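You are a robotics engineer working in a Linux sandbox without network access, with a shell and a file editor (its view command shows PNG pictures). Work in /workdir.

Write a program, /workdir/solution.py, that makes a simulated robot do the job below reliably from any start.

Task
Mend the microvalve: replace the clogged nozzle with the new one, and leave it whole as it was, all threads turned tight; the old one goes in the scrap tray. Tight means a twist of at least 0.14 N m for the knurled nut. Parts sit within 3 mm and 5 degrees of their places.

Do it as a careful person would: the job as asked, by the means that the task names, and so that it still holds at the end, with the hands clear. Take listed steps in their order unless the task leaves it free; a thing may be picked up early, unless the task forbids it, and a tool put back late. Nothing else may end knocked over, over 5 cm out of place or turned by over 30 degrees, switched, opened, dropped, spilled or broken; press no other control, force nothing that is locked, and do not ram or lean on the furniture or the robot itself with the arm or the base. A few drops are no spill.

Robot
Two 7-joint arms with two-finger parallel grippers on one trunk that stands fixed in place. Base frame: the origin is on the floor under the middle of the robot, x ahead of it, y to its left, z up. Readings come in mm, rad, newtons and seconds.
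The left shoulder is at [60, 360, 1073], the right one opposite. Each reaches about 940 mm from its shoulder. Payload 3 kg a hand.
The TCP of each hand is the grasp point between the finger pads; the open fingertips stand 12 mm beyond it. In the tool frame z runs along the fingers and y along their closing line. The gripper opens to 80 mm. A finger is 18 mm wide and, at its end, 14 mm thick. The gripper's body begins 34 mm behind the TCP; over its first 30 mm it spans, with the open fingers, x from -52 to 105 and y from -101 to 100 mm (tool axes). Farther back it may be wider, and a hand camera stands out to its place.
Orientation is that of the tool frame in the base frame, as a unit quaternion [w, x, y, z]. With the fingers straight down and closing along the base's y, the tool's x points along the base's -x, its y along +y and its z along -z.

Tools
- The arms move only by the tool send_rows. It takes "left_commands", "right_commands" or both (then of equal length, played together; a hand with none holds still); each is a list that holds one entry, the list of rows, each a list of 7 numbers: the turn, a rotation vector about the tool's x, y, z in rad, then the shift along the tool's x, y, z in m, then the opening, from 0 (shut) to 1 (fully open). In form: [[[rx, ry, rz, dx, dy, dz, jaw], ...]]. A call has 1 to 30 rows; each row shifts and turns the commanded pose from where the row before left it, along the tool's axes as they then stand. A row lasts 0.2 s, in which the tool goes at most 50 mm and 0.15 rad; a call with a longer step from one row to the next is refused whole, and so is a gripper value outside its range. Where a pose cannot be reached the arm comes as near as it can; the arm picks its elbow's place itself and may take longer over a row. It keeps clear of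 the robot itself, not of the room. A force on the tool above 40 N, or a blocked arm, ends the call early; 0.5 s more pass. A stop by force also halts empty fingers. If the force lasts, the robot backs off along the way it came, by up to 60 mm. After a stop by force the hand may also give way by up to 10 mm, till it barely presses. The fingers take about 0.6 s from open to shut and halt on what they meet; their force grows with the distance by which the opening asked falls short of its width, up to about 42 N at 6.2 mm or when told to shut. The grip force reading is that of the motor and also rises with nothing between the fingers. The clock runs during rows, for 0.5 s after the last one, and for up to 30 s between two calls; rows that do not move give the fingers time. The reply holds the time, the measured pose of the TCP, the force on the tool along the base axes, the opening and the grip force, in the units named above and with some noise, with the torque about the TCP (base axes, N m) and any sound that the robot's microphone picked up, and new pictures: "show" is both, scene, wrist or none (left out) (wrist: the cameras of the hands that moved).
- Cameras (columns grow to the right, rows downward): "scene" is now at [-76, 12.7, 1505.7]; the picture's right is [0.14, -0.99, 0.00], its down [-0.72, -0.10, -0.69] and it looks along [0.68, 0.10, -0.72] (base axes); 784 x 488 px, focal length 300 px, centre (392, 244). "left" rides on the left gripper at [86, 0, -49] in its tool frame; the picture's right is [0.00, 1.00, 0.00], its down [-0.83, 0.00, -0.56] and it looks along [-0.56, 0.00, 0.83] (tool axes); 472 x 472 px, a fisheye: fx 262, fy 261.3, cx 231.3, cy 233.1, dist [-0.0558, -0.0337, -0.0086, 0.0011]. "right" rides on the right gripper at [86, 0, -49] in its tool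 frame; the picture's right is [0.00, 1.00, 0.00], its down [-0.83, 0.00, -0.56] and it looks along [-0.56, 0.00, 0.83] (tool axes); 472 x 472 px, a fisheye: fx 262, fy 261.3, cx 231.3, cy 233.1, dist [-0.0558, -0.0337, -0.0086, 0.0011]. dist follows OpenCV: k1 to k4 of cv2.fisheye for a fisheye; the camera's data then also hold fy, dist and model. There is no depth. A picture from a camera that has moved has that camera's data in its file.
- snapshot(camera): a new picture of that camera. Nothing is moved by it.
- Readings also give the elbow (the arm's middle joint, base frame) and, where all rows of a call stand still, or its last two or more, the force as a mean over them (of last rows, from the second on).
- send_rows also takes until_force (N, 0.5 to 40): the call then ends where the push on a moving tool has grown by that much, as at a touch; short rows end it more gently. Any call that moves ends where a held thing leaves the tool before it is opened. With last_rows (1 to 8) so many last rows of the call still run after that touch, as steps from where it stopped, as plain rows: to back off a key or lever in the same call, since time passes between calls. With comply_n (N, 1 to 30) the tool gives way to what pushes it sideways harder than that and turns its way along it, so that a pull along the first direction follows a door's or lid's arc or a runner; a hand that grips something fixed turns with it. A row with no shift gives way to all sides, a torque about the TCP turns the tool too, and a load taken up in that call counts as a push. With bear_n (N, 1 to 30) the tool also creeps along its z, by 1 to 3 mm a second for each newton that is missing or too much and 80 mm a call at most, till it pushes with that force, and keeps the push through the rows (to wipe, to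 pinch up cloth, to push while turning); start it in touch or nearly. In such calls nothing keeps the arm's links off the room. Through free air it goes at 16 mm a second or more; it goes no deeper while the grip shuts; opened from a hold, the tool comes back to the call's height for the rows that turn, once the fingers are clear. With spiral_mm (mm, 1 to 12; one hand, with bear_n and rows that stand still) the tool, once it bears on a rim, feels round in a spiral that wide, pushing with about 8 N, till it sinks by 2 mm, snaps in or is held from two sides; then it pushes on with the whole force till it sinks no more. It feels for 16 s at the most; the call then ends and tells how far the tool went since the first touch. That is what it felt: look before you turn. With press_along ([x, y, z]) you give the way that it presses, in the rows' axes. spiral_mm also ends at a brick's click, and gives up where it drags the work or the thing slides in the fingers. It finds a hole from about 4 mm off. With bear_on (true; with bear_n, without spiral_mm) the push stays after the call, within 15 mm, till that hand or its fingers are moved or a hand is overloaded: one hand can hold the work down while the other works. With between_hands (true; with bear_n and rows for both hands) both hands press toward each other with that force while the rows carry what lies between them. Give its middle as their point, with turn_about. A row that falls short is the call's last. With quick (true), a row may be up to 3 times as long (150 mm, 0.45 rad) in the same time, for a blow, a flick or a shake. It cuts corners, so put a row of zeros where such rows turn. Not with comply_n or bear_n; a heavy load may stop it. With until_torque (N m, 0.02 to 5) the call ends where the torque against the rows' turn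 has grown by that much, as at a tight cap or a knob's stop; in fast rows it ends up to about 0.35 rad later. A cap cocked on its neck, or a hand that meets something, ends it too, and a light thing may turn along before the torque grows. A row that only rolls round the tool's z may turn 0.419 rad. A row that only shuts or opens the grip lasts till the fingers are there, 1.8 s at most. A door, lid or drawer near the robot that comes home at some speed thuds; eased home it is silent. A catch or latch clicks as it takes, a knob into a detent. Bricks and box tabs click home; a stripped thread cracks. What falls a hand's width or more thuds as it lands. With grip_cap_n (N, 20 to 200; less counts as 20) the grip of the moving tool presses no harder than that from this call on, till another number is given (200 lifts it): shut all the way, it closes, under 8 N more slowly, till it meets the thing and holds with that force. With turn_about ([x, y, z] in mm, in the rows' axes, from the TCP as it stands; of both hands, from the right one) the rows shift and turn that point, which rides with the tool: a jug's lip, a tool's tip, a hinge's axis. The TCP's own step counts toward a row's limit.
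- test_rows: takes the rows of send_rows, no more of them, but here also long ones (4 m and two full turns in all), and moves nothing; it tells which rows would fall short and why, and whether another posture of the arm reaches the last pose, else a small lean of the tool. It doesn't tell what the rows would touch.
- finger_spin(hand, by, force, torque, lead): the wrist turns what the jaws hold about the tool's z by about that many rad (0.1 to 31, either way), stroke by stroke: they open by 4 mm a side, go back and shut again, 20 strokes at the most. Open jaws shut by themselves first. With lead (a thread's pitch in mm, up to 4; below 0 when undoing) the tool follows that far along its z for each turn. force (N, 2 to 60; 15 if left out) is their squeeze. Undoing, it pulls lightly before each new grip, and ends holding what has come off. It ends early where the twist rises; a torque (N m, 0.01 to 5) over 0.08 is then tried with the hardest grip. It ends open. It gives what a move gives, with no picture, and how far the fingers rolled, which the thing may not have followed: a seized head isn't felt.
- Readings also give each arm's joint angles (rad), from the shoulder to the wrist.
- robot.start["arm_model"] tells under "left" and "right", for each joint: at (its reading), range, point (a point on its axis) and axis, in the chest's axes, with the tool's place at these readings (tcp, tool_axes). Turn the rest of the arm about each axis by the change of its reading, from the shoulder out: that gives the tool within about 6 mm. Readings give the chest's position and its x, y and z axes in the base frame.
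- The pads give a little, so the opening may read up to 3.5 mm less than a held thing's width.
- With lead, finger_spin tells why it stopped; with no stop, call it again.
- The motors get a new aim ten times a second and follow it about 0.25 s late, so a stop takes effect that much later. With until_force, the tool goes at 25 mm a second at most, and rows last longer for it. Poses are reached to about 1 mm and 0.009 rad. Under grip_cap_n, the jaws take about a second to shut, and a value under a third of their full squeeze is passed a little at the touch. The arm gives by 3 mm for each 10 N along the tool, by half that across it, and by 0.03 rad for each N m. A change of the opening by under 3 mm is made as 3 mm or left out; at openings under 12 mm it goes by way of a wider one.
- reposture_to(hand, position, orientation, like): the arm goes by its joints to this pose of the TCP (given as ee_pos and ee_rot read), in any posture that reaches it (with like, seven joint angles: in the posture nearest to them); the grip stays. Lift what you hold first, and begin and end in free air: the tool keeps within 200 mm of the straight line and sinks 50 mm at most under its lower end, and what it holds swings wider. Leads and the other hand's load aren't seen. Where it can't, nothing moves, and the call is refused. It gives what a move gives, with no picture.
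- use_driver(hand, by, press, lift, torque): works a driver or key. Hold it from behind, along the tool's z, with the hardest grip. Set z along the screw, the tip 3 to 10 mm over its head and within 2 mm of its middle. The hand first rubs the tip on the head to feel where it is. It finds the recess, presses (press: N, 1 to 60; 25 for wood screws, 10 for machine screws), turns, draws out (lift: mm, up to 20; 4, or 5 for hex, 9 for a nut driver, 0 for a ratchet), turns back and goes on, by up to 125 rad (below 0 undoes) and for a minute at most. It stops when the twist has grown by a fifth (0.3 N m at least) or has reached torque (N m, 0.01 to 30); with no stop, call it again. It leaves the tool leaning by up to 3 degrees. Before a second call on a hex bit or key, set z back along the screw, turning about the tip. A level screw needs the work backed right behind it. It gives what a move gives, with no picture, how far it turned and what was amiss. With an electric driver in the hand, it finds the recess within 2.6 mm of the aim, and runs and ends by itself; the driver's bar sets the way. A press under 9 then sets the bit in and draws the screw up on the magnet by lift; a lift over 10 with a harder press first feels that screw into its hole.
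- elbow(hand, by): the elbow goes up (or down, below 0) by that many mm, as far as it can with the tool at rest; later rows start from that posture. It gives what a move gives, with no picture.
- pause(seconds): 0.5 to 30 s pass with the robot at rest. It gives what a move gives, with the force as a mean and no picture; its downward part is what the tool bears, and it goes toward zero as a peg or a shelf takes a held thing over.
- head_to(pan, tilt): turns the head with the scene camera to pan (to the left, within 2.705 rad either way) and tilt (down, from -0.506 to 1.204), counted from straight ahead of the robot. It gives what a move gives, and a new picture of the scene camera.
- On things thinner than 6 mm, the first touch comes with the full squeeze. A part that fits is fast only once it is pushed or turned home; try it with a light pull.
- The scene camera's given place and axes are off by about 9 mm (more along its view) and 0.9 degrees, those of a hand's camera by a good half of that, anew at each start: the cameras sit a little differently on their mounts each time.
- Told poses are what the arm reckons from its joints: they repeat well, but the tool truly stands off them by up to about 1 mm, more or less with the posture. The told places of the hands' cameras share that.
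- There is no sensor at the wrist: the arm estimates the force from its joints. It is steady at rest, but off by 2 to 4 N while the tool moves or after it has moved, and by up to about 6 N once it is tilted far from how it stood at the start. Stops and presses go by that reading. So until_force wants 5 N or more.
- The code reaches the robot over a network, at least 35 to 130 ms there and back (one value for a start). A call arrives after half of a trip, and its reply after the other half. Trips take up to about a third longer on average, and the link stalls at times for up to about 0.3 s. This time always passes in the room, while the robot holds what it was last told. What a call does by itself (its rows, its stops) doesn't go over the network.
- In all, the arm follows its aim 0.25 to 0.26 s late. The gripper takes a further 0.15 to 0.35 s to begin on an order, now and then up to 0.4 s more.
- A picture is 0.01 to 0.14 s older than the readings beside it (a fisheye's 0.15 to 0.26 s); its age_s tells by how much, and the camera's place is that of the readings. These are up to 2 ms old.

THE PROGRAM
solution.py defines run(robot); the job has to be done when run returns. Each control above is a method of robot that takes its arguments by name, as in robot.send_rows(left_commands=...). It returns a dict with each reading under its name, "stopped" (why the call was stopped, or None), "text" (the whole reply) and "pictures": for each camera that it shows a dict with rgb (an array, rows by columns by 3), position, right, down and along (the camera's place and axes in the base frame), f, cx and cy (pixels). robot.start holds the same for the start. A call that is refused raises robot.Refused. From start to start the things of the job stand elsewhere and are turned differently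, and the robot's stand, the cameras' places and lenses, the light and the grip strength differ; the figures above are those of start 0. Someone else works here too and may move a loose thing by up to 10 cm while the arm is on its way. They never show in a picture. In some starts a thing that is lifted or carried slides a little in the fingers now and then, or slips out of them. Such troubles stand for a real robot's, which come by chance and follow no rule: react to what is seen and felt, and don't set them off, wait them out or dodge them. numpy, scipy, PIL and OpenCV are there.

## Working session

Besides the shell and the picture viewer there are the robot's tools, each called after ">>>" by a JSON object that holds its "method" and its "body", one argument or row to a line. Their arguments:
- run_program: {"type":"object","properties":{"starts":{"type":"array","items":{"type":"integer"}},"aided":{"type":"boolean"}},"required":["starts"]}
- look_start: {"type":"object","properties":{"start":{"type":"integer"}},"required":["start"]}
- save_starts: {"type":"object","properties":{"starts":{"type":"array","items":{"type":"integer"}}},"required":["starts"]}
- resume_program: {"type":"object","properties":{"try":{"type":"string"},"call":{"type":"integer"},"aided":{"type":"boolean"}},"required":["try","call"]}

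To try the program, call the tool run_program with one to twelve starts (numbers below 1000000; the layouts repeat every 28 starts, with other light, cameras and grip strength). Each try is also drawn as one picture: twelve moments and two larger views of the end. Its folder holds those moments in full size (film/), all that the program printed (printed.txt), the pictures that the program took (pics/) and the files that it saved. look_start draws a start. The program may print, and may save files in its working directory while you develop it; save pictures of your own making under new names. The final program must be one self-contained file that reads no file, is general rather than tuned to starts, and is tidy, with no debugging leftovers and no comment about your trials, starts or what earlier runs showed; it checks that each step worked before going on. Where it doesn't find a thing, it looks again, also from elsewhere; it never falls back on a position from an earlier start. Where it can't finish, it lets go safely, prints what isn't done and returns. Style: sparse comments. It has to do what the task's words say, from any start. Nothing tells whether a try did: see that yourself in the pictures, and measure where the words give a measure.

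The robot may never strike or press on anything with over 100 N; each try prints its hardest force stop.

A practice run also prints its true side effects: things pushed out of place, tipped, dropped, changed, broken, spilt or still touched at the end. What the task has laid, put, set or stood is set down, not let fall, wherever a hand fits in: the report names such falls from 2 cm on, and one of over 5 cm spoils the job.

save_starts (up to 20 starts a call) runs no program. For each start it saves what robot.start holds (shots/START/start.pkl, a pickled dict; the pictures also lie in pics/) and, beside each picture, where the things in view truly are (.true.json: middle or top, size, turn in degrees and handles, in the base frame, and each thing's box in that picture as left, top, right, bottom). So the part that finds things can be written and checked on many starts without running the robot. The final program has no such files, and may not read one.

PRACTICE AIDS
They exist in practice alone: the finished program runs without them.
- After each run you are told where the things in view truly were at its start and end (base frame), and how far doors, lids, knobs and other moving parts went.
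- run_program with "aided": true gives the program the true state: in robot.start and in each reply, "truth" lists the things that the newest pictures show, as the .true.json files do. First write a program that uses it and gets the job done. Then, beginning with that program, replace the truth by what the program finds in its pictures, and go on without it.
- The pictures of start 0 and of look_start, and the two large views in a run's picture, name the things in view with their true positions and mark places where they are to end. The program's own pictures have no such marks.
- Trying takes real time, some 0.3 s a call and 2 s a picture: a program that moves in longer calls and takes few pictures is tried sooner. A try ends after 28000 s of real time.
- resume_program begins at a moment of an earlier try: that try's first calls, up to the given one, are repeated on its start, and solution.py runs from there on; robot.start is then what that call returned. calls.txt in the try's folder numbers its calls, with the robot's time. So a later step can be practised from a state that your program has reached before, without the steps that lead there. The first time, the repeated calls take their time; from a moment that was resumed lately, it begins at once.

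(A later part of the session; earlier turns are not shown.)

```bash
cd /workdir && cat src/80_job.py; cat dev/trace.py dev/core.py dev/build.sh dev/odd.sh dev/sub.py
```

```text
# ---------------------------------------------------------------- the job

SWEEP = 52.0
STROKE_LEAD = THREAD_PITCH * 2 * SWEEP / 360
RUNNING_GRIP, TIGHT = 30.0, 0.24  # N, N m


class Job(Handler):
    def fitting_grasp(self, part, heading):
        """Tool pose and hold for the usual grip on a part that sits on the valve."""
        shape = part.shape
        tool = pose(part.T[:3, 3] + Z * (shape.grips[0].rise + FINGERTIP - shape.top), hand_axes(heading))
        return tool, inv(tool) @ part.T

    def take_off(self, part):
        """Lifts a part off the valve and leaves it in the main hand, unless it slips out."""
        arm, grip = self.use(self.main), part.shape.grips[0]
        heading = self.work_heading(arm)[0] + 30 * (part is self.old)
        for _ in range(4):
            tool, hold = self.fitting_grasp(part, heading)
            arm.opening = grip.width + 12
            self.travel(arm, shifted(tool, Z * HOVER))
            if not self.take(arm, part, tool, grip, hold):
                continue
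            arm.play(arm.line(arm.aim, shifted(tool, Z * (part.shape.entry + 10)), 5))
            if not arm.reply['stopped'] and arm.holds(grip.width):
                part.fitted = False
                return
            seat, slipped = part.T, not arm.holds(grip.width)
            self.let_go(arm)
            part.T = seat
            if slipped and not self.confirm(part, arm.view()):
                part.fitted, part.lost = False, True
                return
        raise Trouble(f'the {part.name} does not come off')

    def park(self, arm):
        if arm.load:
            self.check_hold(arm)
        if arm.load:
            self.put_aside(arm)

    def stroke(self, arm, point, way, cap):
        """Opens, swings back, grips and turns the nut; way 1 undoes it. Ends holding."""
        middle, wide = self.work_heading(arm)[0], NUT.grips[0].width + 7
        start, end = middle - way * SWEEP, middle + way * SWEEP
        now = middle + wrap(bearing(-arm.aim[:3, 0]) - middle)
        back = [pose(arm.aim[:3, 3], hand_axes(h)) for h in np.linspace(now, start, 2 + int(abs(now - start) / 21.5))[1:]]
        back += [pose(point, hand_axes(start))] * 2
        forth = [pose(point, hand_axes(h)) for h in np.linspace(start, end, 6)]
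        forth += [shifted(forth[-1], Z * way * STROKE_LEAD)] * 2
        done = arm.play([arm.aim] + back + forth, [wide] * (1 + len(back)) + [0.0] * len(forth), grip_cap_n=cap)
        return done and arm.holds(NUT.grips[0].width)

    def spin(self, arm, nut, way, height, count, cap):
        """Strokes from that height over the nut's seat; returns the height reached."""
        misses = 0
        while count > 0:
            if self.stroke(arm, self.fitting_grasp(nut, 0)[0][:3, 3] + Z * height, way, cap):
                nut.T = shifted(nut.T, 0.5 * (arm.T - arm.aim)[:3, 3] * [1, 1, 0])
                height = float(np.clip(height + way * STROKE_LEAD, 0, THREAD_LENGTH))
                count -= 1
            else:
                misses += 1
                if misses > 2:
                    raise Trouble('the fingers cannot turn the nut')
        return height

    def reach_nut(self, arm, nut, height):
        tool = self.fitting_grasp(nut, self.work_heading(arm)[0])[0]
        arm.opening = NUT.grips[0].width + 10
        self.travel(arm, shifted(tool, Z * 25))
        arm.go(shifted(tool, Z * (height + 15)), exact=True)
        if arm.feel(shifted(tool, Z * height), 8) and arm.T[2, 3] > tool[2, 3] + height + 3:
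            raise Trouble('the fingers do not get round the nut')

    def unscrew(self, nut):
        arm = self.use(self.main)
        self.reach_nut(arm, nut, 0)
        height = self.spin(arm, nut, 1, 0, int(THREAD_LENGTH / STROKE_LEAD), 200)
        for _ in range(10):
            height = self.spin(arm, nut, 1, height, 2, 200)
            tool = arm.aim
            hold = pose(Z * (NUT.grips[0].rise + FINGERTIP - NUT.top), FINGERS_DOWN)
            if not arm.feel(shifted(tool, Z * 5), 7) and arm.T[2, 3] > tool[2, 3] + 3.5:
                arm.load, arm.grip, arm.hold, nut.fitted = nut, NUT.grips[0], hold, False
                arm.go(shifted(tool, Z * 20))
                self.carrying(arm)
                return
            arm.go(tool)
        raise Trouble('a nut does not come off')

    def tighten(self, arm, nut):
        """Turns the nut on till the wrist feels the twist."""
        start = pose(self.fitting_grasp(nut, 0)[0][:3, 3], hand_axes(self.work_heading(arm)[0] + SWEEP - 5))
        for _ in range(3):
            arm.jaws(NUT.grips[0].width + 7)
            arm.go(start)
            if arm.twist(2 * SWEEP - 15, TIGHT, THREAD_PITCH):
                return True
        return False

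    def screw_on(self, nut):
        """Runs down a nut that rests on its stud, and checks its twist and its height."""
        arm, height = self.main, THREAD_LENGTH
        arm.load, nut.T = None, self.bench @ nut.seat
        for _ in range(3):
            self.spin(arm, nut, -1, height, int(height / STROKE_LEAD) + 2, RUNNING_GRIP)
            tight = self.tighten(arm, nut)
            arm.go(shifted(arm.aim, Z * 22))
            top = self.touch_top(arm, nut.T[:3, 3] + Z * NUT.top, self.work_heading(arm)[0])
            if top is None:
                break
            height = float(np.clip(top - nut.T[2, 3] - NUT.top, 0, THREAD_LENGTH))
            if tight and height < 1.2:
                return
            self.reach_nut(arm, nut, height)
        raise Trouble('a nut does not run down its stud')

    def insert(self, arm):
        """Lowers the load into its place, feeling round for it if it lands on the rim."""
        shape = arm.load.shape
        tool = self.seat_pose(arm.load, arm.hold, bearing(-arm.aim[:3, 0]))
        if tool is None:
            return False
        home = {NUT: THREAD_LENGTH + 2.5, HOOD: 4.0}.get(shape, 2.5)
        arm.go(shifted(tool, Z * (shape.entry + 4)), exact=True)
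        for force, search in ((6, False), (9, False), (6, True), (9, False), (6, True)):
            if search:
                arm.play([arm.aim] * 3, bear_n=8, spiral_mm=4)
            arm.feel(pose([*arm.aim[:2, 3], tool[2, 3] - 3], tool[:3, :3]), force)
            if not self.carrying(arm):
                return False
            if arm.T[2, 3] < tool[2, 3] + home:
                return True
        arm.go(shifted(arm.aim, Z * (shape.entry + 10)))
        return False

    def put_on(self, part):
        """Fetches a part and brings it to its place on the valve; ends holding it there."""
        for _ in range(8):
            arm = self.pick_up(part)
            if arm is self.main and self.ready(part, arm.grip, arm.hold):
                above = shifted(self.seat_pose(part, arm.hold), Z * (part.shape.entry + 18))
                if self.travel(arm, above) and self.check_hold(arm) and self.insert(arm):
                    part.fitted = True
                    return
            if self.carrying(arm):
                self.put_aside(arm)
        raise Trouble(f'the {part.name} does not go into its place')

    def lay_in(self, part):
        for _ in range(3):
            self.put_on(part)
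            self.let_go(self.main, 30)
            part.T = self.bench @ part.seat
            if self.confirm(part, self.main.view()):
                part.T = self.bench @ part.seat
                return
            part.fitted, part.lost = False, True
        raise Trouble(f'the {part.name} does not stay in its place')

    def press(self, arm):
        """Pushes down from a touch, harder step by step, till something snaps."""
        start = arm.aim
        for depth in (7, 9.5, 12):
            if 'snap' in arm.sounds or not arm.play(arm.line(arm.aim, shifted(start, -Z * depth), 1.5)):
                break
        arm.play([start] * 2)

    def snap_on_hood(self):
        arm, hood = self.main, self.hood
        arm.sounds = ''
        self.put_on(hood)
        self.press(arm)
        self.let_go(arm)
        hood.T = self.bench @ hood.seat
        middle = hood.T[:3, 3] + Z * HOOD.top
        for _ in range(3):
            top = self.touch_top(arm, middle, self.work_heading(arm)[0])
            if top is None or top > middle[2] + 4:
                break
            if top < middle[2] + (1.2 if 'snap' in arm.sounds else 0.6):
                return
            arm.sounds = ''
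            arm.feel(shifted(arm.aim, -Z * 30))
            self.press(arm)
        raise Trouble('the hood has not snapped home')

    def in_tray(self):
        local = np.abs(apply(inv(self.tray.T), self.old.T[:3, 3]))
        return local[0] < 50 and local[1] < 40 and local[2] < 15

    def scrap(self):
        """Takes the clogged nozzle to the tray, by way of the bench if it has to change hands."""
        for _ in range(6):
            arm = self.main if self.main.load else self.pick_up(self.old)
            for _ in range(3):
                spots = [(np.hypot(x, y) / 4, apply(self.tray.T, (x, y, -7))) for x in (-25, 0, 25) for y in (-15, 0, 15)]
                tool = self.choose_placing(arm, spots)
                if tool is None:
                    self.put_aside(arm, self.arms)
                    break
                self.travel(arm, shifted(tool, Z * 75))
                if not self.carrying(arm):
                    break
                if self.confirm(self.tray, arm.view()):
                    if self.set_down(arm, tool) and self.in_tray():
                        return
                    break
                self.locate(self.tray)
        raise Trouble('the clogged nozzle is not in the scrap tray')

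    def steps(self):
        yield 'find the things', self.survey
        yield 'take the hood off', lambda: (self.take_off(self.hood), self.park(self.main))
        for nut in self.nuts:
            yield 'take a nut off', lambda nut=nut: (self.unscrew(nut), self.park(self.main))
        yield 'take the heater plate off', lambda: (self.take_off(self.plate), self.park(self.main))
        yield 'scrap the clogged nozzle', lambda: (self.take_off(self.old), self.scrap())
        yield 'seat the new nozzle', lambda: self.lay_in(self.new)
        yield 'put the heater plate back', lambda: self.lay_in(self.plate)
        for nut in self.nuts[::-1]:
            yield 'screw a nut on tight', lambda nut=nut: (self.put_on(nut), self.screw_on(nut))
        yield 'snap the hood on', self.snap_on_hood

    def clear_hands(self):
        for arm in self.arms:
            if self.bench is not None and self.carrying(arm):
                self.put_aside(arm)
            self.withdraw(arm)


def run(robot):
    job = Job(robot)
    steps = list(job.steps())
    for done, (_, step) in enumerate(steps):
        try:
            step()
        except (Trouble, robot.Refused) as trouble:
            print(f'Stopped: {trouble}. Not done:', ', '.join(name for name, _ in steps[done:]))
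            break
    job.clear_hands()


# ---- development tracing
import pickle, time, traceback, functools
np.set_printoptions(precision=1, suppress=True, linewidth=200)
DEV = dict(n=0, job=None, truth={}, log=open('trace.txt', 'w'), t=0, depth=0)
def say(*a):
    print('%5.0f' % DEV['t'], ' ' * DEV['depth'], *a, file=DEV['log'], flush=True)
def fmt(v):
    J = DEV['job']
    if isinstance(v, Part): return v.name
    if isinstance(v, Arm): return v.side[0].upper()
    if isinstance(v, View): return 'v%d' % getattr(v, 'n', -1)
    if isinstance(v, Grip): return 'grip%.0f' % v.width
    if isinstance(v, np.ndarray) and v.shape == (4, 4):
        T = inv(J.bench) @ v if J.bench is not None else v
        if T[2, 2] < -0.5: return '<%s h%.0f p%.0f>' % (T[:3, 3], bearing(-T[:3, 0]), np.degrees(np.arcsin(-T[2, 0])))
        return '<%s y%.0f t%.0f@%.0f>' % (T[:3, 3], bearing(T[:3, 0]), angle_between(T[:3, 2], Z), bearing(T[:3, 2]))
    if isinstance(v, np.ndarray) and v.shape == (3,): return str(apply(inv(J.bench), v) if J.bench is not None else v)
    if isinstance(v, (list, tuple)): return '(' + ','.join(fmt(x) for x in v[:5]) + ')'
    if isinstance(v, (float, np.floating)): return '%.1f' % v
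    return str(v)[:30]
TRUE = {'new nozzle': 'nozzle', 'hood': 'nozzle hood', 'nut': 'knurled nut'}
def versus(name, T):
    c = [t for t in DEV['truth'] if t['name'] == TRUE.get(name, name) and 'centre' in t]
    if T is None or not c: return ''
    t = min(c, key=lambda t: np.linalg.norm(T[:3, 3] - t['centre']))
    return ' err%s dyaw%.0f truetilt%d' % (T[:3, 3] - t['centre'], wrap(bearing(T[:3, 0]) - t['yaw'], 60), t['tilt'])
def traced(cls, name, extra=None, args=True):
    f = getattr(cls, name)
    @functools.wraps(f)
    def g(self, *a, **k):
        outer = extra == 'outer'
        if outer: say('>', name, *map(fmt, a)); DEV['depth'] += 1
        try: r = f(self, *a, **k)
        finally:
            if outer: DEV['depth'] -= 1
        if not outer: say(name, *(map(fmt, a) if args else ()), '->', fmt(r), extra(self, a, r) if extra else '')
        return r
    setattr(cls, name, g)
def state(A): return '%s gap%.1f f%s %s %s' % (fmt(A.T), A.gap, A.force, (A.reply['stopped'] or '')[:50], A.reply.get('heard', ''))
_read = Arm.read
def read(self, reply):
    _read(self, reply); DEV['t'] = reply['time']
    if reply.get('heard'): say('HEARD', reply['heard'])
Arm.read = read
_play = Arm.play
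def play(self, poses, openings=None, **k):
    r = _play(self, poses, openings, **k)
    if 'bear_n' in k: say('BEAR', state(self), [l for l in self.reply['text'].split('\n') if not l.startswith(('left_', 'right_', 'chest', 'head', 'time'))])
    elif not r and 'until_force' not in k: say('STOP', state(self), self.reply['stopped'])
    return r
Arm.play = play
def view(self):
    r = self.robot.snapshot(camera=self.side); DEV['truth'] = r.get('truth') or []
    v = View(r['pictures'][self.side], self, fingers(self.gap).at(self.T)); v.n = DEV['n'] = DEV['n'] + 1; J = DEV['job']
    pickle.dump(dict(v.lens, side=self.side, tool=self.T, gap=self.gap, mount=self.mount, truth=DEV['truth'], bench=J.bench, hold=self.hold,
                     load=self.load and J.parts.index(self.load), parts=[p.T for p in J.parts], leaflet=(J.leaflet.T, J.leaflet.half)), open('v%03d.pkl' % v.n, 'wb'))
    return v
Arm.view = view
for n in 'take_off unscrew screw_on put_on scrap snap_on_hood put_aside pick_up locate calibrate clear_hands insert'.split(): traced(Job, n, 'outer')
traced(Arm, 'feel', lambda A, a, r: state(A)); traced(Arm, 'grasp', lambda A, a, r: state(A))
traced(Job, 'stroke', lambda J, a, r: '%s gap%.1f f%s tz%.2f' % (fmt(a[0].T), a[0].gap, a[0].force, a[0].torque[2]), False)
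traced(Job, 'look', lambda J, a, r: fmt(a[0].T), False)
traced(Job, 'confirm', lambda J, a, r: fmt(a[0].T) + versus(a[0].name, a[0].T))
traced(Job, 'measure', lambda J, a, r: versus(a[0].name, r))
traced(Job, 'check_hold', lambda J, a, r: 'v%d hold %s tilt %.1f' % (DEV['n'], a[0].hold[:3, 3], np.degrees(np.arcsin(a[0].hold[0, 2]))) + (versus(a[0].load.name, a[0].T @ a[0].hold) if a[0].load else ' LOST'))
traced(Job, 'adjust_mount', lambda J, a, r: 'mount %s %s hood %s' % (a[0].mount[:3, 3], Rotation.from_matrix(a[0].mount[:3, :3]).as_rotvec(degrees=True).round(2).tolist(), J.hood.T[:3, 3]) + versus('hood', J.hood.T), False)
traced(Job, 'measure_leaflet', lambda J, a, r: '%s %s' % ([fmt(T) for T in J.leaflet.T], J.leaflet.half))
traced(Job, 'touch_top'); traced(Job, 'choose_grasp', None, False); traced(Job, 'choose_placing', None, False); traced(Job, 'find_valve', lambda J, a, r: str(J.bench[:3, 3]) + versus('hood', J.hood.T))
_init = Job.__init__
def init(self, robot): DEV['job'] = self; _init(self, robot)
Job.__init__ = init
_run = run
def run(robot):
    t = time.time()
    try: _run(robot)
    except Exception:
        say(traceback.format_exc()); print(traceback.format_exc()[-700:])
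    print('real %.0f s, %d pictures' % (time.time() - t, DEV['n']))
import glob,pickle,sys
import numpy as np
from PIL import Image
np.set_printoptions(precision=2, suppress=True, linewidth=170)
for _f in sorted(glob.glob('/workdir/src/[1-9]*.py')): exec(compile(open(_f).read(),_f,'exec'))
def load(f): return pickle.load(open(f,'rb'))
class FakeArm:
    def __init__(s): s.mount=np.eye(4)
def draw_boxes(im,view,B,sc,col=(0,255,0),off=(0,0)):
    for T,h in zip(B.T,B.half):
        C=np.array(list(itertools.product([-1,1],repeat=3)))
        for i in range(8):
            for j in range(i):
                if abs(C[i]-C[j]).sum()==2:
                    P=apply(T,np.linspace(C[i]*h,C[j]*h,12)); px=(view.project(P)-off+.5)*sc-.5
                    cv2.polylines(im,[(px*16).astype(np.int32)],False,col,1,cv2.LINE_AA,4)
def big(view,sc,crop=None,g=.7):
    a=view.lens['rgb']
    if crop: a=a[crop[1]:crop[3],crop[0]:crop[2]]
    return cv2.resize((255*(a/255.)**g).astype(np.uint8),None,fx=sc,fy=sc,interpolation=cv2.INTER_CUBIC)
def dots(im,px,sc,col=(255,0,255),off=(0,0)):
    for p in (np.asarray(px)-off+.5)*sc-.5: cv2.circle(im,tuple((p*16).astype(int).tolist()),16,col,-1,cv2.LINE_AA,4)
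def save(ims,cols,name='/workdir/a.png',flip=True):
    H=max(i.shape[0] for i in ims);W=max(i.shape[1] for i in ims)
    ims=[np.pad(i[::-1,::-1] if flip else i,((0,H-i.shape[0]),(0,W-i.shape[1]),(0,0))) for i in ims]
    while len(ims)%cols: ims.append(np.zeros_like(ims[0]))
    Image.fromarray(np.vstack([np.hstack(ims[i:i+cols]) for i in range(0,len(ims),cols)])).save(name)
def lview(run, n):
    d = load('/workdir/runs/%s/v%03d.pkl' % (run, n)); A = FakeArm(); A.mount = d['mount']
    v = View(d, A, fingers(d['gap']).at(d['tool'])); v.d = d
    return v
def silhouette(im, v, shape, T, sc, col=(0,255,0), off=(0,0)):
    for piece in shape.pieces:
        P = apply(T, piece); from scipy.spatial import ConvexHull
        H = ConvexHull(piece); E = np.vstack([np.linspace(P[a], P[b], 12) for s in H.simplices for a, b in ((s[0],s[1]),(s[1],s[2]),(s[0],s[2]))])
        px = (v.project(E) - off + .5) * sc - .5
        cv2.polylines(im, [cv2.convexHull((px * 16).astype(np.int32))], True, col, 1, cv2.LINE_AA, 4)
import re
_start = load('/workdir/shots/0/start.pkl')
class FakeRobot:
    start = _start
    class Refused(Exception): pass
def rebuild(run, n):
    """A Job in the state of picture n, and the view."""
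    v = lview(run, n); d = v.d; J = Job(FakeRobot)
    J.bench = d['bench']; J.leaflet = Boxes(*d['leaflet'])
    for p, T in zip(J.parts, d['parts']):
        p.T = T; p.fitted = p.seat is not None and T is not None and J.bench is not None and np.linalg.norm((J.bench @ p.seat - T)[:3, 3]) < 3
    A = J.main = J.active = J.arms[d['side'] == 'right']; A.mount = d['mount']; A.T = A.aim = d['tool']; A.gap = A.opening = d['gap']; A.hold = d['hold']; A.calibrated = True
    if d['load'] is not None: A.load = J.parts[d['load']]; A.grip = A.load.shape.grips[0]; A.load.fitted = False
    v.arm = A; A.view = lambda: v
    return J, A, v
TRUE = {'new nozzle': 'nozzle', 'hood': 'nozzle hood', 'nut': 'knurled nut'}
def truth_of(v, name, near):
    c = [t for t in v.d['truth'] if t['name'] == TRUE.get(name, name) and 'centre' in t]
    return min(c, key=lambda t: np.linalg.norm(near - np.array(t['centre']))) if c else None
def cases(pattern, runs='02[1-9]_*'):
    for f in sorted(glob.glob('/workdir/runs/%s/trace.txt' % runs)):
        for m in re.finditer(pattern, open(f).read()): yield (f.split('/')[-2],) + m.groups()
#!/bin/bash
# build.sh [extra files]: concatenates src into solution.py
cd /workdir; cat src/[1-9]*.py "$@" > solution.py; python3 -m py_compile solution.py && wc -l solution.py
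#!/bin/bash
# odd.sh run start... : unusual lines of the traces
r=$1; shift
for s in "$@"; do echo "== $s"; grep -E "STOP|BEAR|LOST|(confirm|check_hold|grasp|stroke|measure|twist|adjust_mount|choose_placing).*-> (False|None)|> locate|NOTE" runs/${r}_start$s/trace.txt | sed -e 's/stopped in row \([0-9]*\) ([a-z]* hand): /r\1 /g' -e 's/\["[a-z]* joints allow[^"]*", //' -e 's/  */ /g' | cut -c1-${W:-170} | head -${N:-30}; done
def sub(f,a,b):
    f='/workdir/src/'+f if '/' not in f else f
    s=open(f).read(); assert s.count(a)==1,(f,a,s.count(a)); open(f,'w').write(s.replace(a,b))
def between(f,a,b,new):
    f='/workdir/src/'+f if '/' not in f else f
    s=open(f).read(); assert s.count(a)==1,(f,a,s.count(a)); i=s.index(a); j=s.index(b,i+1) if b else len(s); open(f,'w').write(s[:i]+new+s[j:])
```

View /workdir/start0/pics/000_scene.png

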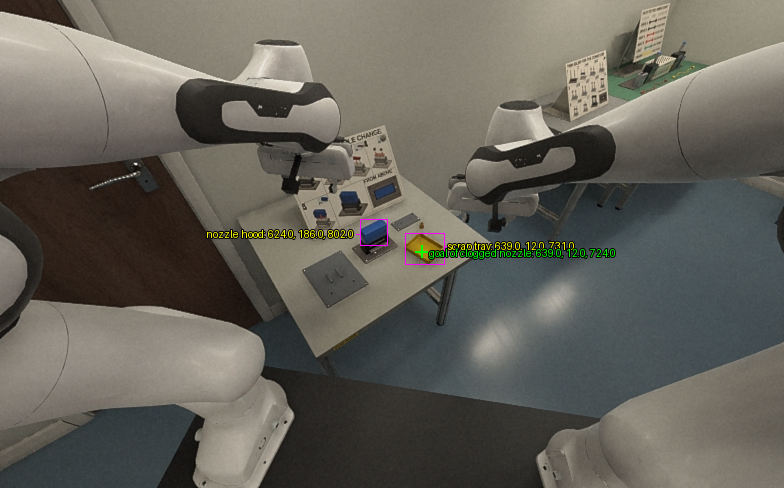

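```bash
cd /workdir && ls dev runs | head -120 | tr '\n' ' '; nproc; grep -v "stroke" runs/021_start0/trace.txt | cut -c1-170 | head -120
```

```text
dev: a1.py a2.py a3.py a4.py a5.py base.py build.sh cal24.pkl cam.py core.py lay.py mont.py odd.sh sub.py trace.py x1.py x2.py x3.py x4.py x5.py  runs: 002_start1 004_start24 005_start24 006_start24 008_start24 009_start24 010_start24 011_start24 012_start24 013_start24 014_start24 015_start24 016_start24 017_start13 018_start13 019_start13 020_start1 020_start2 020_start21 020_start4 021_start0 021_start10 021_start11 021_start12 021_start14 021_start2 021_start3 021_start5 021_start6 021_start7 021_start8 021_start9 022_start5 023_start14 023_start3 2
   13  find_valve -> (L,(v1,v2)) [627.2 184.3 710. ] err[  3.2  -1.7 -10. ] dyaw1 truetilt0
   13  measure_leaflet (v1,v2) -> True ['<[ 48.3 252.5 122.3] y-2 t31@88>'] [[270.9  30.  160. ]]
   13  measure scrap tray (v1,v2) [ 137.  -114.5    8.8] -> <[ 138.1 -115.4   11. ] y102 t0@0>  err[  6.4  -6.7 -10. ] dyaw1 truetilt0
   13  > calibrate L (v1,v2)
   20   look -> v3 <[  6.  -20.7 154.4] h-76 p-15>
   26   look -> v4 <[  0.6  55.1 179.9] h89 p-0>
   29   look -> v5 <[ 23.2 -42.  232.2] h119 p-0>
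   38   look -> v6 <[ 20.5  19.4 224.1] h-136 p30>
   38   adjust_mount -> True mount [ 1.6 -1.8 -5.8] [-0.64, 0.39, 0.76] hood [623.5 186.7 800.9] err[-0.5  0.7 -1.1] dyaw0 truetilt0
   49   feel <[ -0.   0. 108.] h0 p-0> -> True <[  0.2  -0.4 119.4] h-0 p-0> gap0.0 f[-1.1  0.  -0.7] stopped in row 4 (left hand): the force on the too 
   50   touch_top L [ -0.   0. 106.] -44.9 -> 825.8 
   52   adjust_mount -> True mount [ 1.6 -1.4 -6.5] [-0.7, 0.4, 0.71] hood [623.5 186.6 801.8] err[-0.5  0.6 -0.2] dyaw0 truetilt0
   52  measure_leaflet (v1,v2) -> True ['<[ 47.6 254.  123.9] y-2 t30@88>'] [[271.5  30.  160. ]]
   52  measure scrap tray (v1,v2) [ 130.9 -111.4    8.8] -> <[ 136.2 -112.1   11. ] y102 t0@0>  err[ 2.1 -0.9 -0.2] dyaw0 truetilt0
   52  > take_off hood
   59   feel <[-0.  0. 92.] h-0 p-0> 8 -> False <[ 0.1  0.3 91.6] h-0 p-0> gap46.1 f[0.7 1.2 1.1]  
   62   grasp 34 -> True <[-0.2  1.  91.5] h-0 p0> gap33.6 f[0.5 0.6 1. ]  
   65   HEARD pop
   65  check_hold L -> True v7 hold [-0.9  0.   8.6] tilt -0.2 err[0.  0.2 0.3] dyaw0 truetilt0
   65  > put_aside L
   65   choose_placing -> <[ -20.9 -164.8   31.9] h-15 p-0> 
   70   feel <[ -20.9 -164.8   23.9] h-15 p-0> 6 -> True <[ -20.7 -164.9   33.5] h-15 p-0> gap33.7 f[-0.7 -1.6 -0.6] stopped in row 5 (left hand): the force on the too 
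   73   confirm hood v8 -> True <[ -19.3 -165.7   23. ] y-15 t0@150> err[ 0.1 -0.3 -1.2] dyaw0 truetilt0
   73  > unscrew nut
   79   feel <[-30.    0.  100.5] h-0 p-0> 8 -> False <[-29.7  -0.4 100.3] h0 p-0> gap30.8 f[-0.7 -0.5 -0.1]  
  181   feel <[-29.7   0.7 111.8] h52 p-0> 7 -> False <[-29.7   0.6 111.8] h52 p0> gap19.7 f[ 0.5  0.8 -1.5]  
  182  check_hold L -> True v9 hold [-0.8  0.   8.5] tilt -0.0 err[0.7 1.3 0.4] dyaw-12 truetilt0
  182  > put_aside L
  182   choose_placing -> <[-145.7 -190.4   15.5] h30 p-0> 
  185   HEARD thud
  185   STOP <[-142.9 -186.1  126.4] h31 p0> gap0.0 f[ 0.2  0.2 -2. ] stopped in row 8 (left hand): the held thing left  thud stopped in row 8 (left hand): the held thing
  185  > unscrew nut
  191   feel <[ 30.    0.  100.5] h-0 p-0> 8 -> False <[ 29.7  -0.1 100.8] h0 p0> gap30.0 f[ 0.7  0.6 -0.7]  
  294   feel <[ 30.3   0.7 111.8] h52 p-0> 7 -> False <[ 30.4   0.3 111.9] h52 p-0> gap20.0 f[ 0.7  1.  -2.3]  
  295  check_hold L -> True v10 hold [-1.2 -0.   8.5] tilt 0.0 err[ 0.2  0.9 -0. ] dyaw-18 truetilt0
  295  > put_aside L
  295   choose_placing -> <[-220.8 -190.8   15.5] h45 p-0> 
  298   HEARD thud
  298   STOP <[-135.3 -125.2  127.1] h47 p0> gap0.0 f[ 1.4 -0.2 -0.9] stopped in row 8 (left hand): the held thing left  thud stopped in row 8 (left hand): the held thing
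  298  > take_off heater plate
  306   feel <[-0.  0. 90.] h-0 p-0> 8 -> False <[-0.2 -0.2 90. ] h0 p0> gap36.0 f[ 0.9  1.  -0.4]  
  309   grasp 24 -> True <[-0.2  0.  90. ] h0 p0> gap23.5 f[ 1.7  1.4 -0.5]  
  311  check_hold L -> True v11 hold [-1.4  0.  10.2] tilt 0.2 err[ 0.5  0.1 -1. ] dyaw0 truetilt0
  311  > put_aside L
  311   choose_placing -> <[-271.4 -189.6   14.8] h-15 p-0> 
  318   feel <[-271.4 -189.6    6.8] h-15 p-0> 6 -> True <[-271.6 -189.6   14.6] h-15 p0> gap23.5 f[ 0.4 -0.3 -1.3] stopped in row 5 (left hand): the force on the too 
  321   confirm heater plate v12 -> True <[-270.8 -190.5    4.5] y-15 t0@31> err[ 0.2 -0.6  0.3] dyaw-0 truetilt0
  321  > take_off clogged nozzle
  328   feel <[-0.   0.  85.5] h30 p-0> 8 -> False <[ 0.2  0.7 85.3] h30 p-0> gap28.6 f[-0.3 -0.5 -0.7]  
  330   grasp 17 -> True <[ 0.3  0.3 85.1] h30 p-0> gap16.0 f[-0.4 -0.1 -1. ]  
  332  > scrap
  332   choose_placing -> <[ 136.6 -112.    23.1] h15 p-0> 
  335   confirm scrap tray v13 -> True <[ 135.2 -112.1   11. ] y101 t0@0> err[ 1.4 -0.2 -0.2] dyaw-0 truetilt0
  339   feel <[ 136.6 -112.    15.1] h15 p-0> 6 -> True <[ 137.1 -111.3   23. ] h15 p0> gap16.0 f[-0.6  0.3 -1.9] stopped in row 5 (left hand): the force on the too 
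  341   confirm clogged nozzle v14 -> False <[ 136.7 -111.4   18.5] y-15 t0@83> err[0.9 1.2 0.3] dyaw-0 truetilt0
  341  > put_on new nozzle
  341   > pick_up new nozzle
  341    > locate new nozzle
  344     look -> v15 <[210.1 -17.2  69.7] h15 p-0>
  348     look -> v16 <[196.2  -7.7  70.7] h105 p-0>
  348     measure new nozzle (v15,v16) [202.1 -21.1  11.6] -> <[201.8 -19.4  14.5] y24 t0@0>  err[0.1 0.6 0.3] dyaw0 truetilt0
  348    choose_grasp -> (L,(<[201.8 -19.4  14.5] h-66 p-0>,31.0,grip17,<[-310.8 -571.9 -719.8] h-45 p-0>)) 
  356    confirm new nozzle v17 -> True <[201.9 -20.4  14.5] y25 t0@0> err[-0.6 -0.1  0.3] dyaw1 truetilt0
  361    feel <[201.9 -20.4  14.5] h-65 p-0> 8 -> False <[201.9 -19.9  15. ] h-65 p-0> gap30.9 f[ 1.  -0.6 -1.3]  
  364    grasp 17 -> True <[201.9 -19.9  14.8] h-65 p0> gap16.2 f[ 0.   0.  -1.5]  
  368   check_hold L -> True v18 hold [ 0.2  0.  -0.3] tilt -1.1 err[ 0.6 -0.2  0.8] dyaw1 truetilt0
  368   > insert L
  372    feel <[ 0.3 -0.4 77.2] h-30 p1> 6 -> True <[ 1.2  0.1 81.1] h-30 p1> gap16.2 f[-0.3  0.  -0.9] stopped in row 4 (left hand): the force on the too 
  374  confirm new nozzle v19 -> True <[ 0.9  0.1 80.5] y-1 t0@0> err[0.3 0.  0.3] dyaw-1 truetilt0
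  374  > put_on heater plate
  374   > pick_up heater plate
  374    choose_grasp -> (L,(<[-270.8 -190.5   14. ] h-15 p-0>,37.9,grip24,<[-310.8 -571.9 -710.3] h45 p-0>)) 
  378    confirm heater plate v20 -> True <[-271.1 -190.3    4.5] y-15 t0@31> err[ 0.1 -0.3  0.3] dyaw-0 truetilt0
  382    feel <[-271.1 -190.3   14. ] h-15 p0> 8 -> False <[-270.8 -190.5   13.9] h-15 p-0> gap38.4 f[-0.3  0.6 -0.1]  
  385    grasp 24 -> True <[-270.8 -190.5   14. ] h-15 p-0> gap23.5 f[-0.2  0.9  0.1]  
  390   check_hold L -> False v21 hold [ 0.  -0.  12.1] tilt 0.6 err[0.4 0.4 0.6] dyaw0 truetilt0
  390   > put_aside L
  390    choose_placing -> <[-270.  -190.    17.1] h-15 p-0> 
  396    feel <[-270.  -190.     9.1] h-15 p-0> 6 -> True <[-269.6 -190.5   16.6] h-15 p0> gap23.2 f[ 0.   0.8 -2.4] stopped in row 6 (left hand): the force on the too 
  399    confirm heater plate v22 -> True <[-270.  -191.     4.5] y-15 t0@-9> err[ 0.4 -0.6  0.3] dyaw1 truetilt0
  399   > pick_up heater plate
  399    choose_grasp -> (L,(<[-270. -191.   14.] h-15 p-0>,37.9,grip24,<[-310.8 -571.9 -710.3] h45 p-0>)) 
  401    confirm heater plate v23 -> True <[-270.1 -190.8    4.5] y-15 t0@-8> err[ 0.4 -0.4  0.3] dyaw1 truetilt0
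  405    feel <[-270.1 -190.8   14. ] h-15 p0> 8 -> False <[-270.3 -190.4   14.4] h-15 p-0> gap38.2 f[ 0.4 -1.2 -1.1]  
  408    grasp 24 -> True <[-270.2 -190.8   14.4] h-15 p-0> gap23.5 f[ 0.3 -1.2 -0.8]  
  413   check_hold L -> True v24 hold [-0.5  0.   9.9] tilt 0.6 err[1.1 0.5 0.2] dyaw0 truetilt0
  413   > insert L
  417    feel <[-0.2  0.1 87.4] h-0 p-1> 6 -> True <[ 0.2  0.  90.5] h-0 p-1> gap23.5 f[ 0.6 -0.8 -0.9] stopped in row 8 (left hand): the force on the too 
  420  confirm heater plate v25 -> True <[ 0.4 -0.4 80.5] y0 t0@0> err[0.6 0.  0.3] dyaw0 truetilt0
  420  > put_on nut
  420   > pick_up nut
  420    > locate nut
  423     look -> v26 <[-121.5 -124.7   65.4] h-0 p-0>
  427     look -> v27 <[-112.4 -130.8   71.7] h75 p0>
  427     measure nut (v26,v27) [-116.4 -143.4   13. ] -> <[-116.  -143.7    7. ] y45 t0@0>  err[-0.  -0.6 -0.2] dyaw-2 truetilt0
  427    choose_grasp -> (L,(<[-116.  -143.7   15.5] h-65 p-0>,34.5,grip20,<[-310.8 -571.9 -711.3] h-65 p-0>)) 
  432    confirm nut v28 -> True <[-115.8 -144.     7. ] y45 t0@0> err[-0.1 -0.9 -0.2] dyaw-2 truetilt0
  435    feel <[-115.8 -144.    15.5] h-65 p-0> 8 -> False <[-115.8 -144.2   15.6] h-65 p-0> gap34.4 f[-0.9 -0.6 -2.2]  
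  438    grasp 20.5 -> True <[-115.8 -144.    15.7] h-65 p0> gap20.2 f[-0.6 -0.9 -1.1]  
  443   check_hold L -> True v29 hold [-1.3  0.   8.7] tilt -0.1 err[ 1.7 -1.7 -0.3] dyaw-2 truetilt0
  443   > insert L
  447    feel <[28.9 -0.1 97.7] h0 p-0> 6 -> True <[ 28.8  -0.3 113.4] h0 p-0> gap20.2 f[ 1.1 -0.9 -0.6] stopped in row 3 (left hand): the force on the too 
  448    feel <[28.8 -0.3 97.7] h0 p-0> 9 -> True <[ 28.8  -0.3 113.4] h0 p-0> gap20.2 f[ 0.2 -0.7 -0.5] stopped in row 3 (left hand): the force on the too 
  452    BEAR <[ 30.4   0.7 106.4] h0 p0> gap19.7 f[ 1.6 -0.4 -0.5] stopped in row 3 (left hand): it sank and bears ag  ["left joints allow a turn about the tool's z of: 
  453    feel <[30.4  0.7 97.7] h0 p-0> 6 -> True <[ 30.4   0.7 106.4] h-0 p0> gap19.7 f[ 1.7  0.4 -0.5] stopped in row 2 (left hand): the force on the too 
  453  > screw_on nut
  590   feel <[ 30.6   0.6 101. ] h-0 p-0> -> True <[ 31.    0.9 111.7] h-0 p-0> gap0.0 f[ 0.3 -1.7 -1.1] stopped in row 5 (left hand): the force on the too 
  591   touch_top L [30.6  0.6 99. ] -44.8 -> 819.0 
  591  > put_on nut
  591   > pick_up nut
  591    > locate nut
  595     look -> v30 <[-128.4 -189.9   65.8] h-15 p0>
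  599     look -> v31 <[-142.3 -172.8   65.7] h90 p-0>
  603     look -> v32 <[  -0.  -148.7  176.7] h90 p0>
  603     measure scrap tray (v32) [ 131.7 -113.1    8.8] -> <[ 137.4 -109.6   11. ] y101 t0@0>  err[ 4.7  0.  -0.2] dyaw-1 truetilt0
  606     look -> v33 <[ 73.3 -92.8  72. ] h90 p0>
  611     look -> v34 <[  84.3 -110.2   71.5] h-15 p-0>
  611     measure nut (v33,v34) [  72.  -106.9   13. ] -> <[  71.8 -106.6    7. ] y45 t0@0>  err[ 0.3  0.3 -0.2] dyaw-9 truetilt0
  611    choose_grasp -> (L,(<[  71.8 -106.6   15.5] h-5 p-0>,27.4,grip20,<[-310.8 -571.9 -711.3] h-5 p-0>)) 
  614    confirm nut v35 -> True <[  73.2 -107.     7. ] y45 t0@0> err[ 1.  -0.9 -0.2] dyaw-9 truetilt0
```

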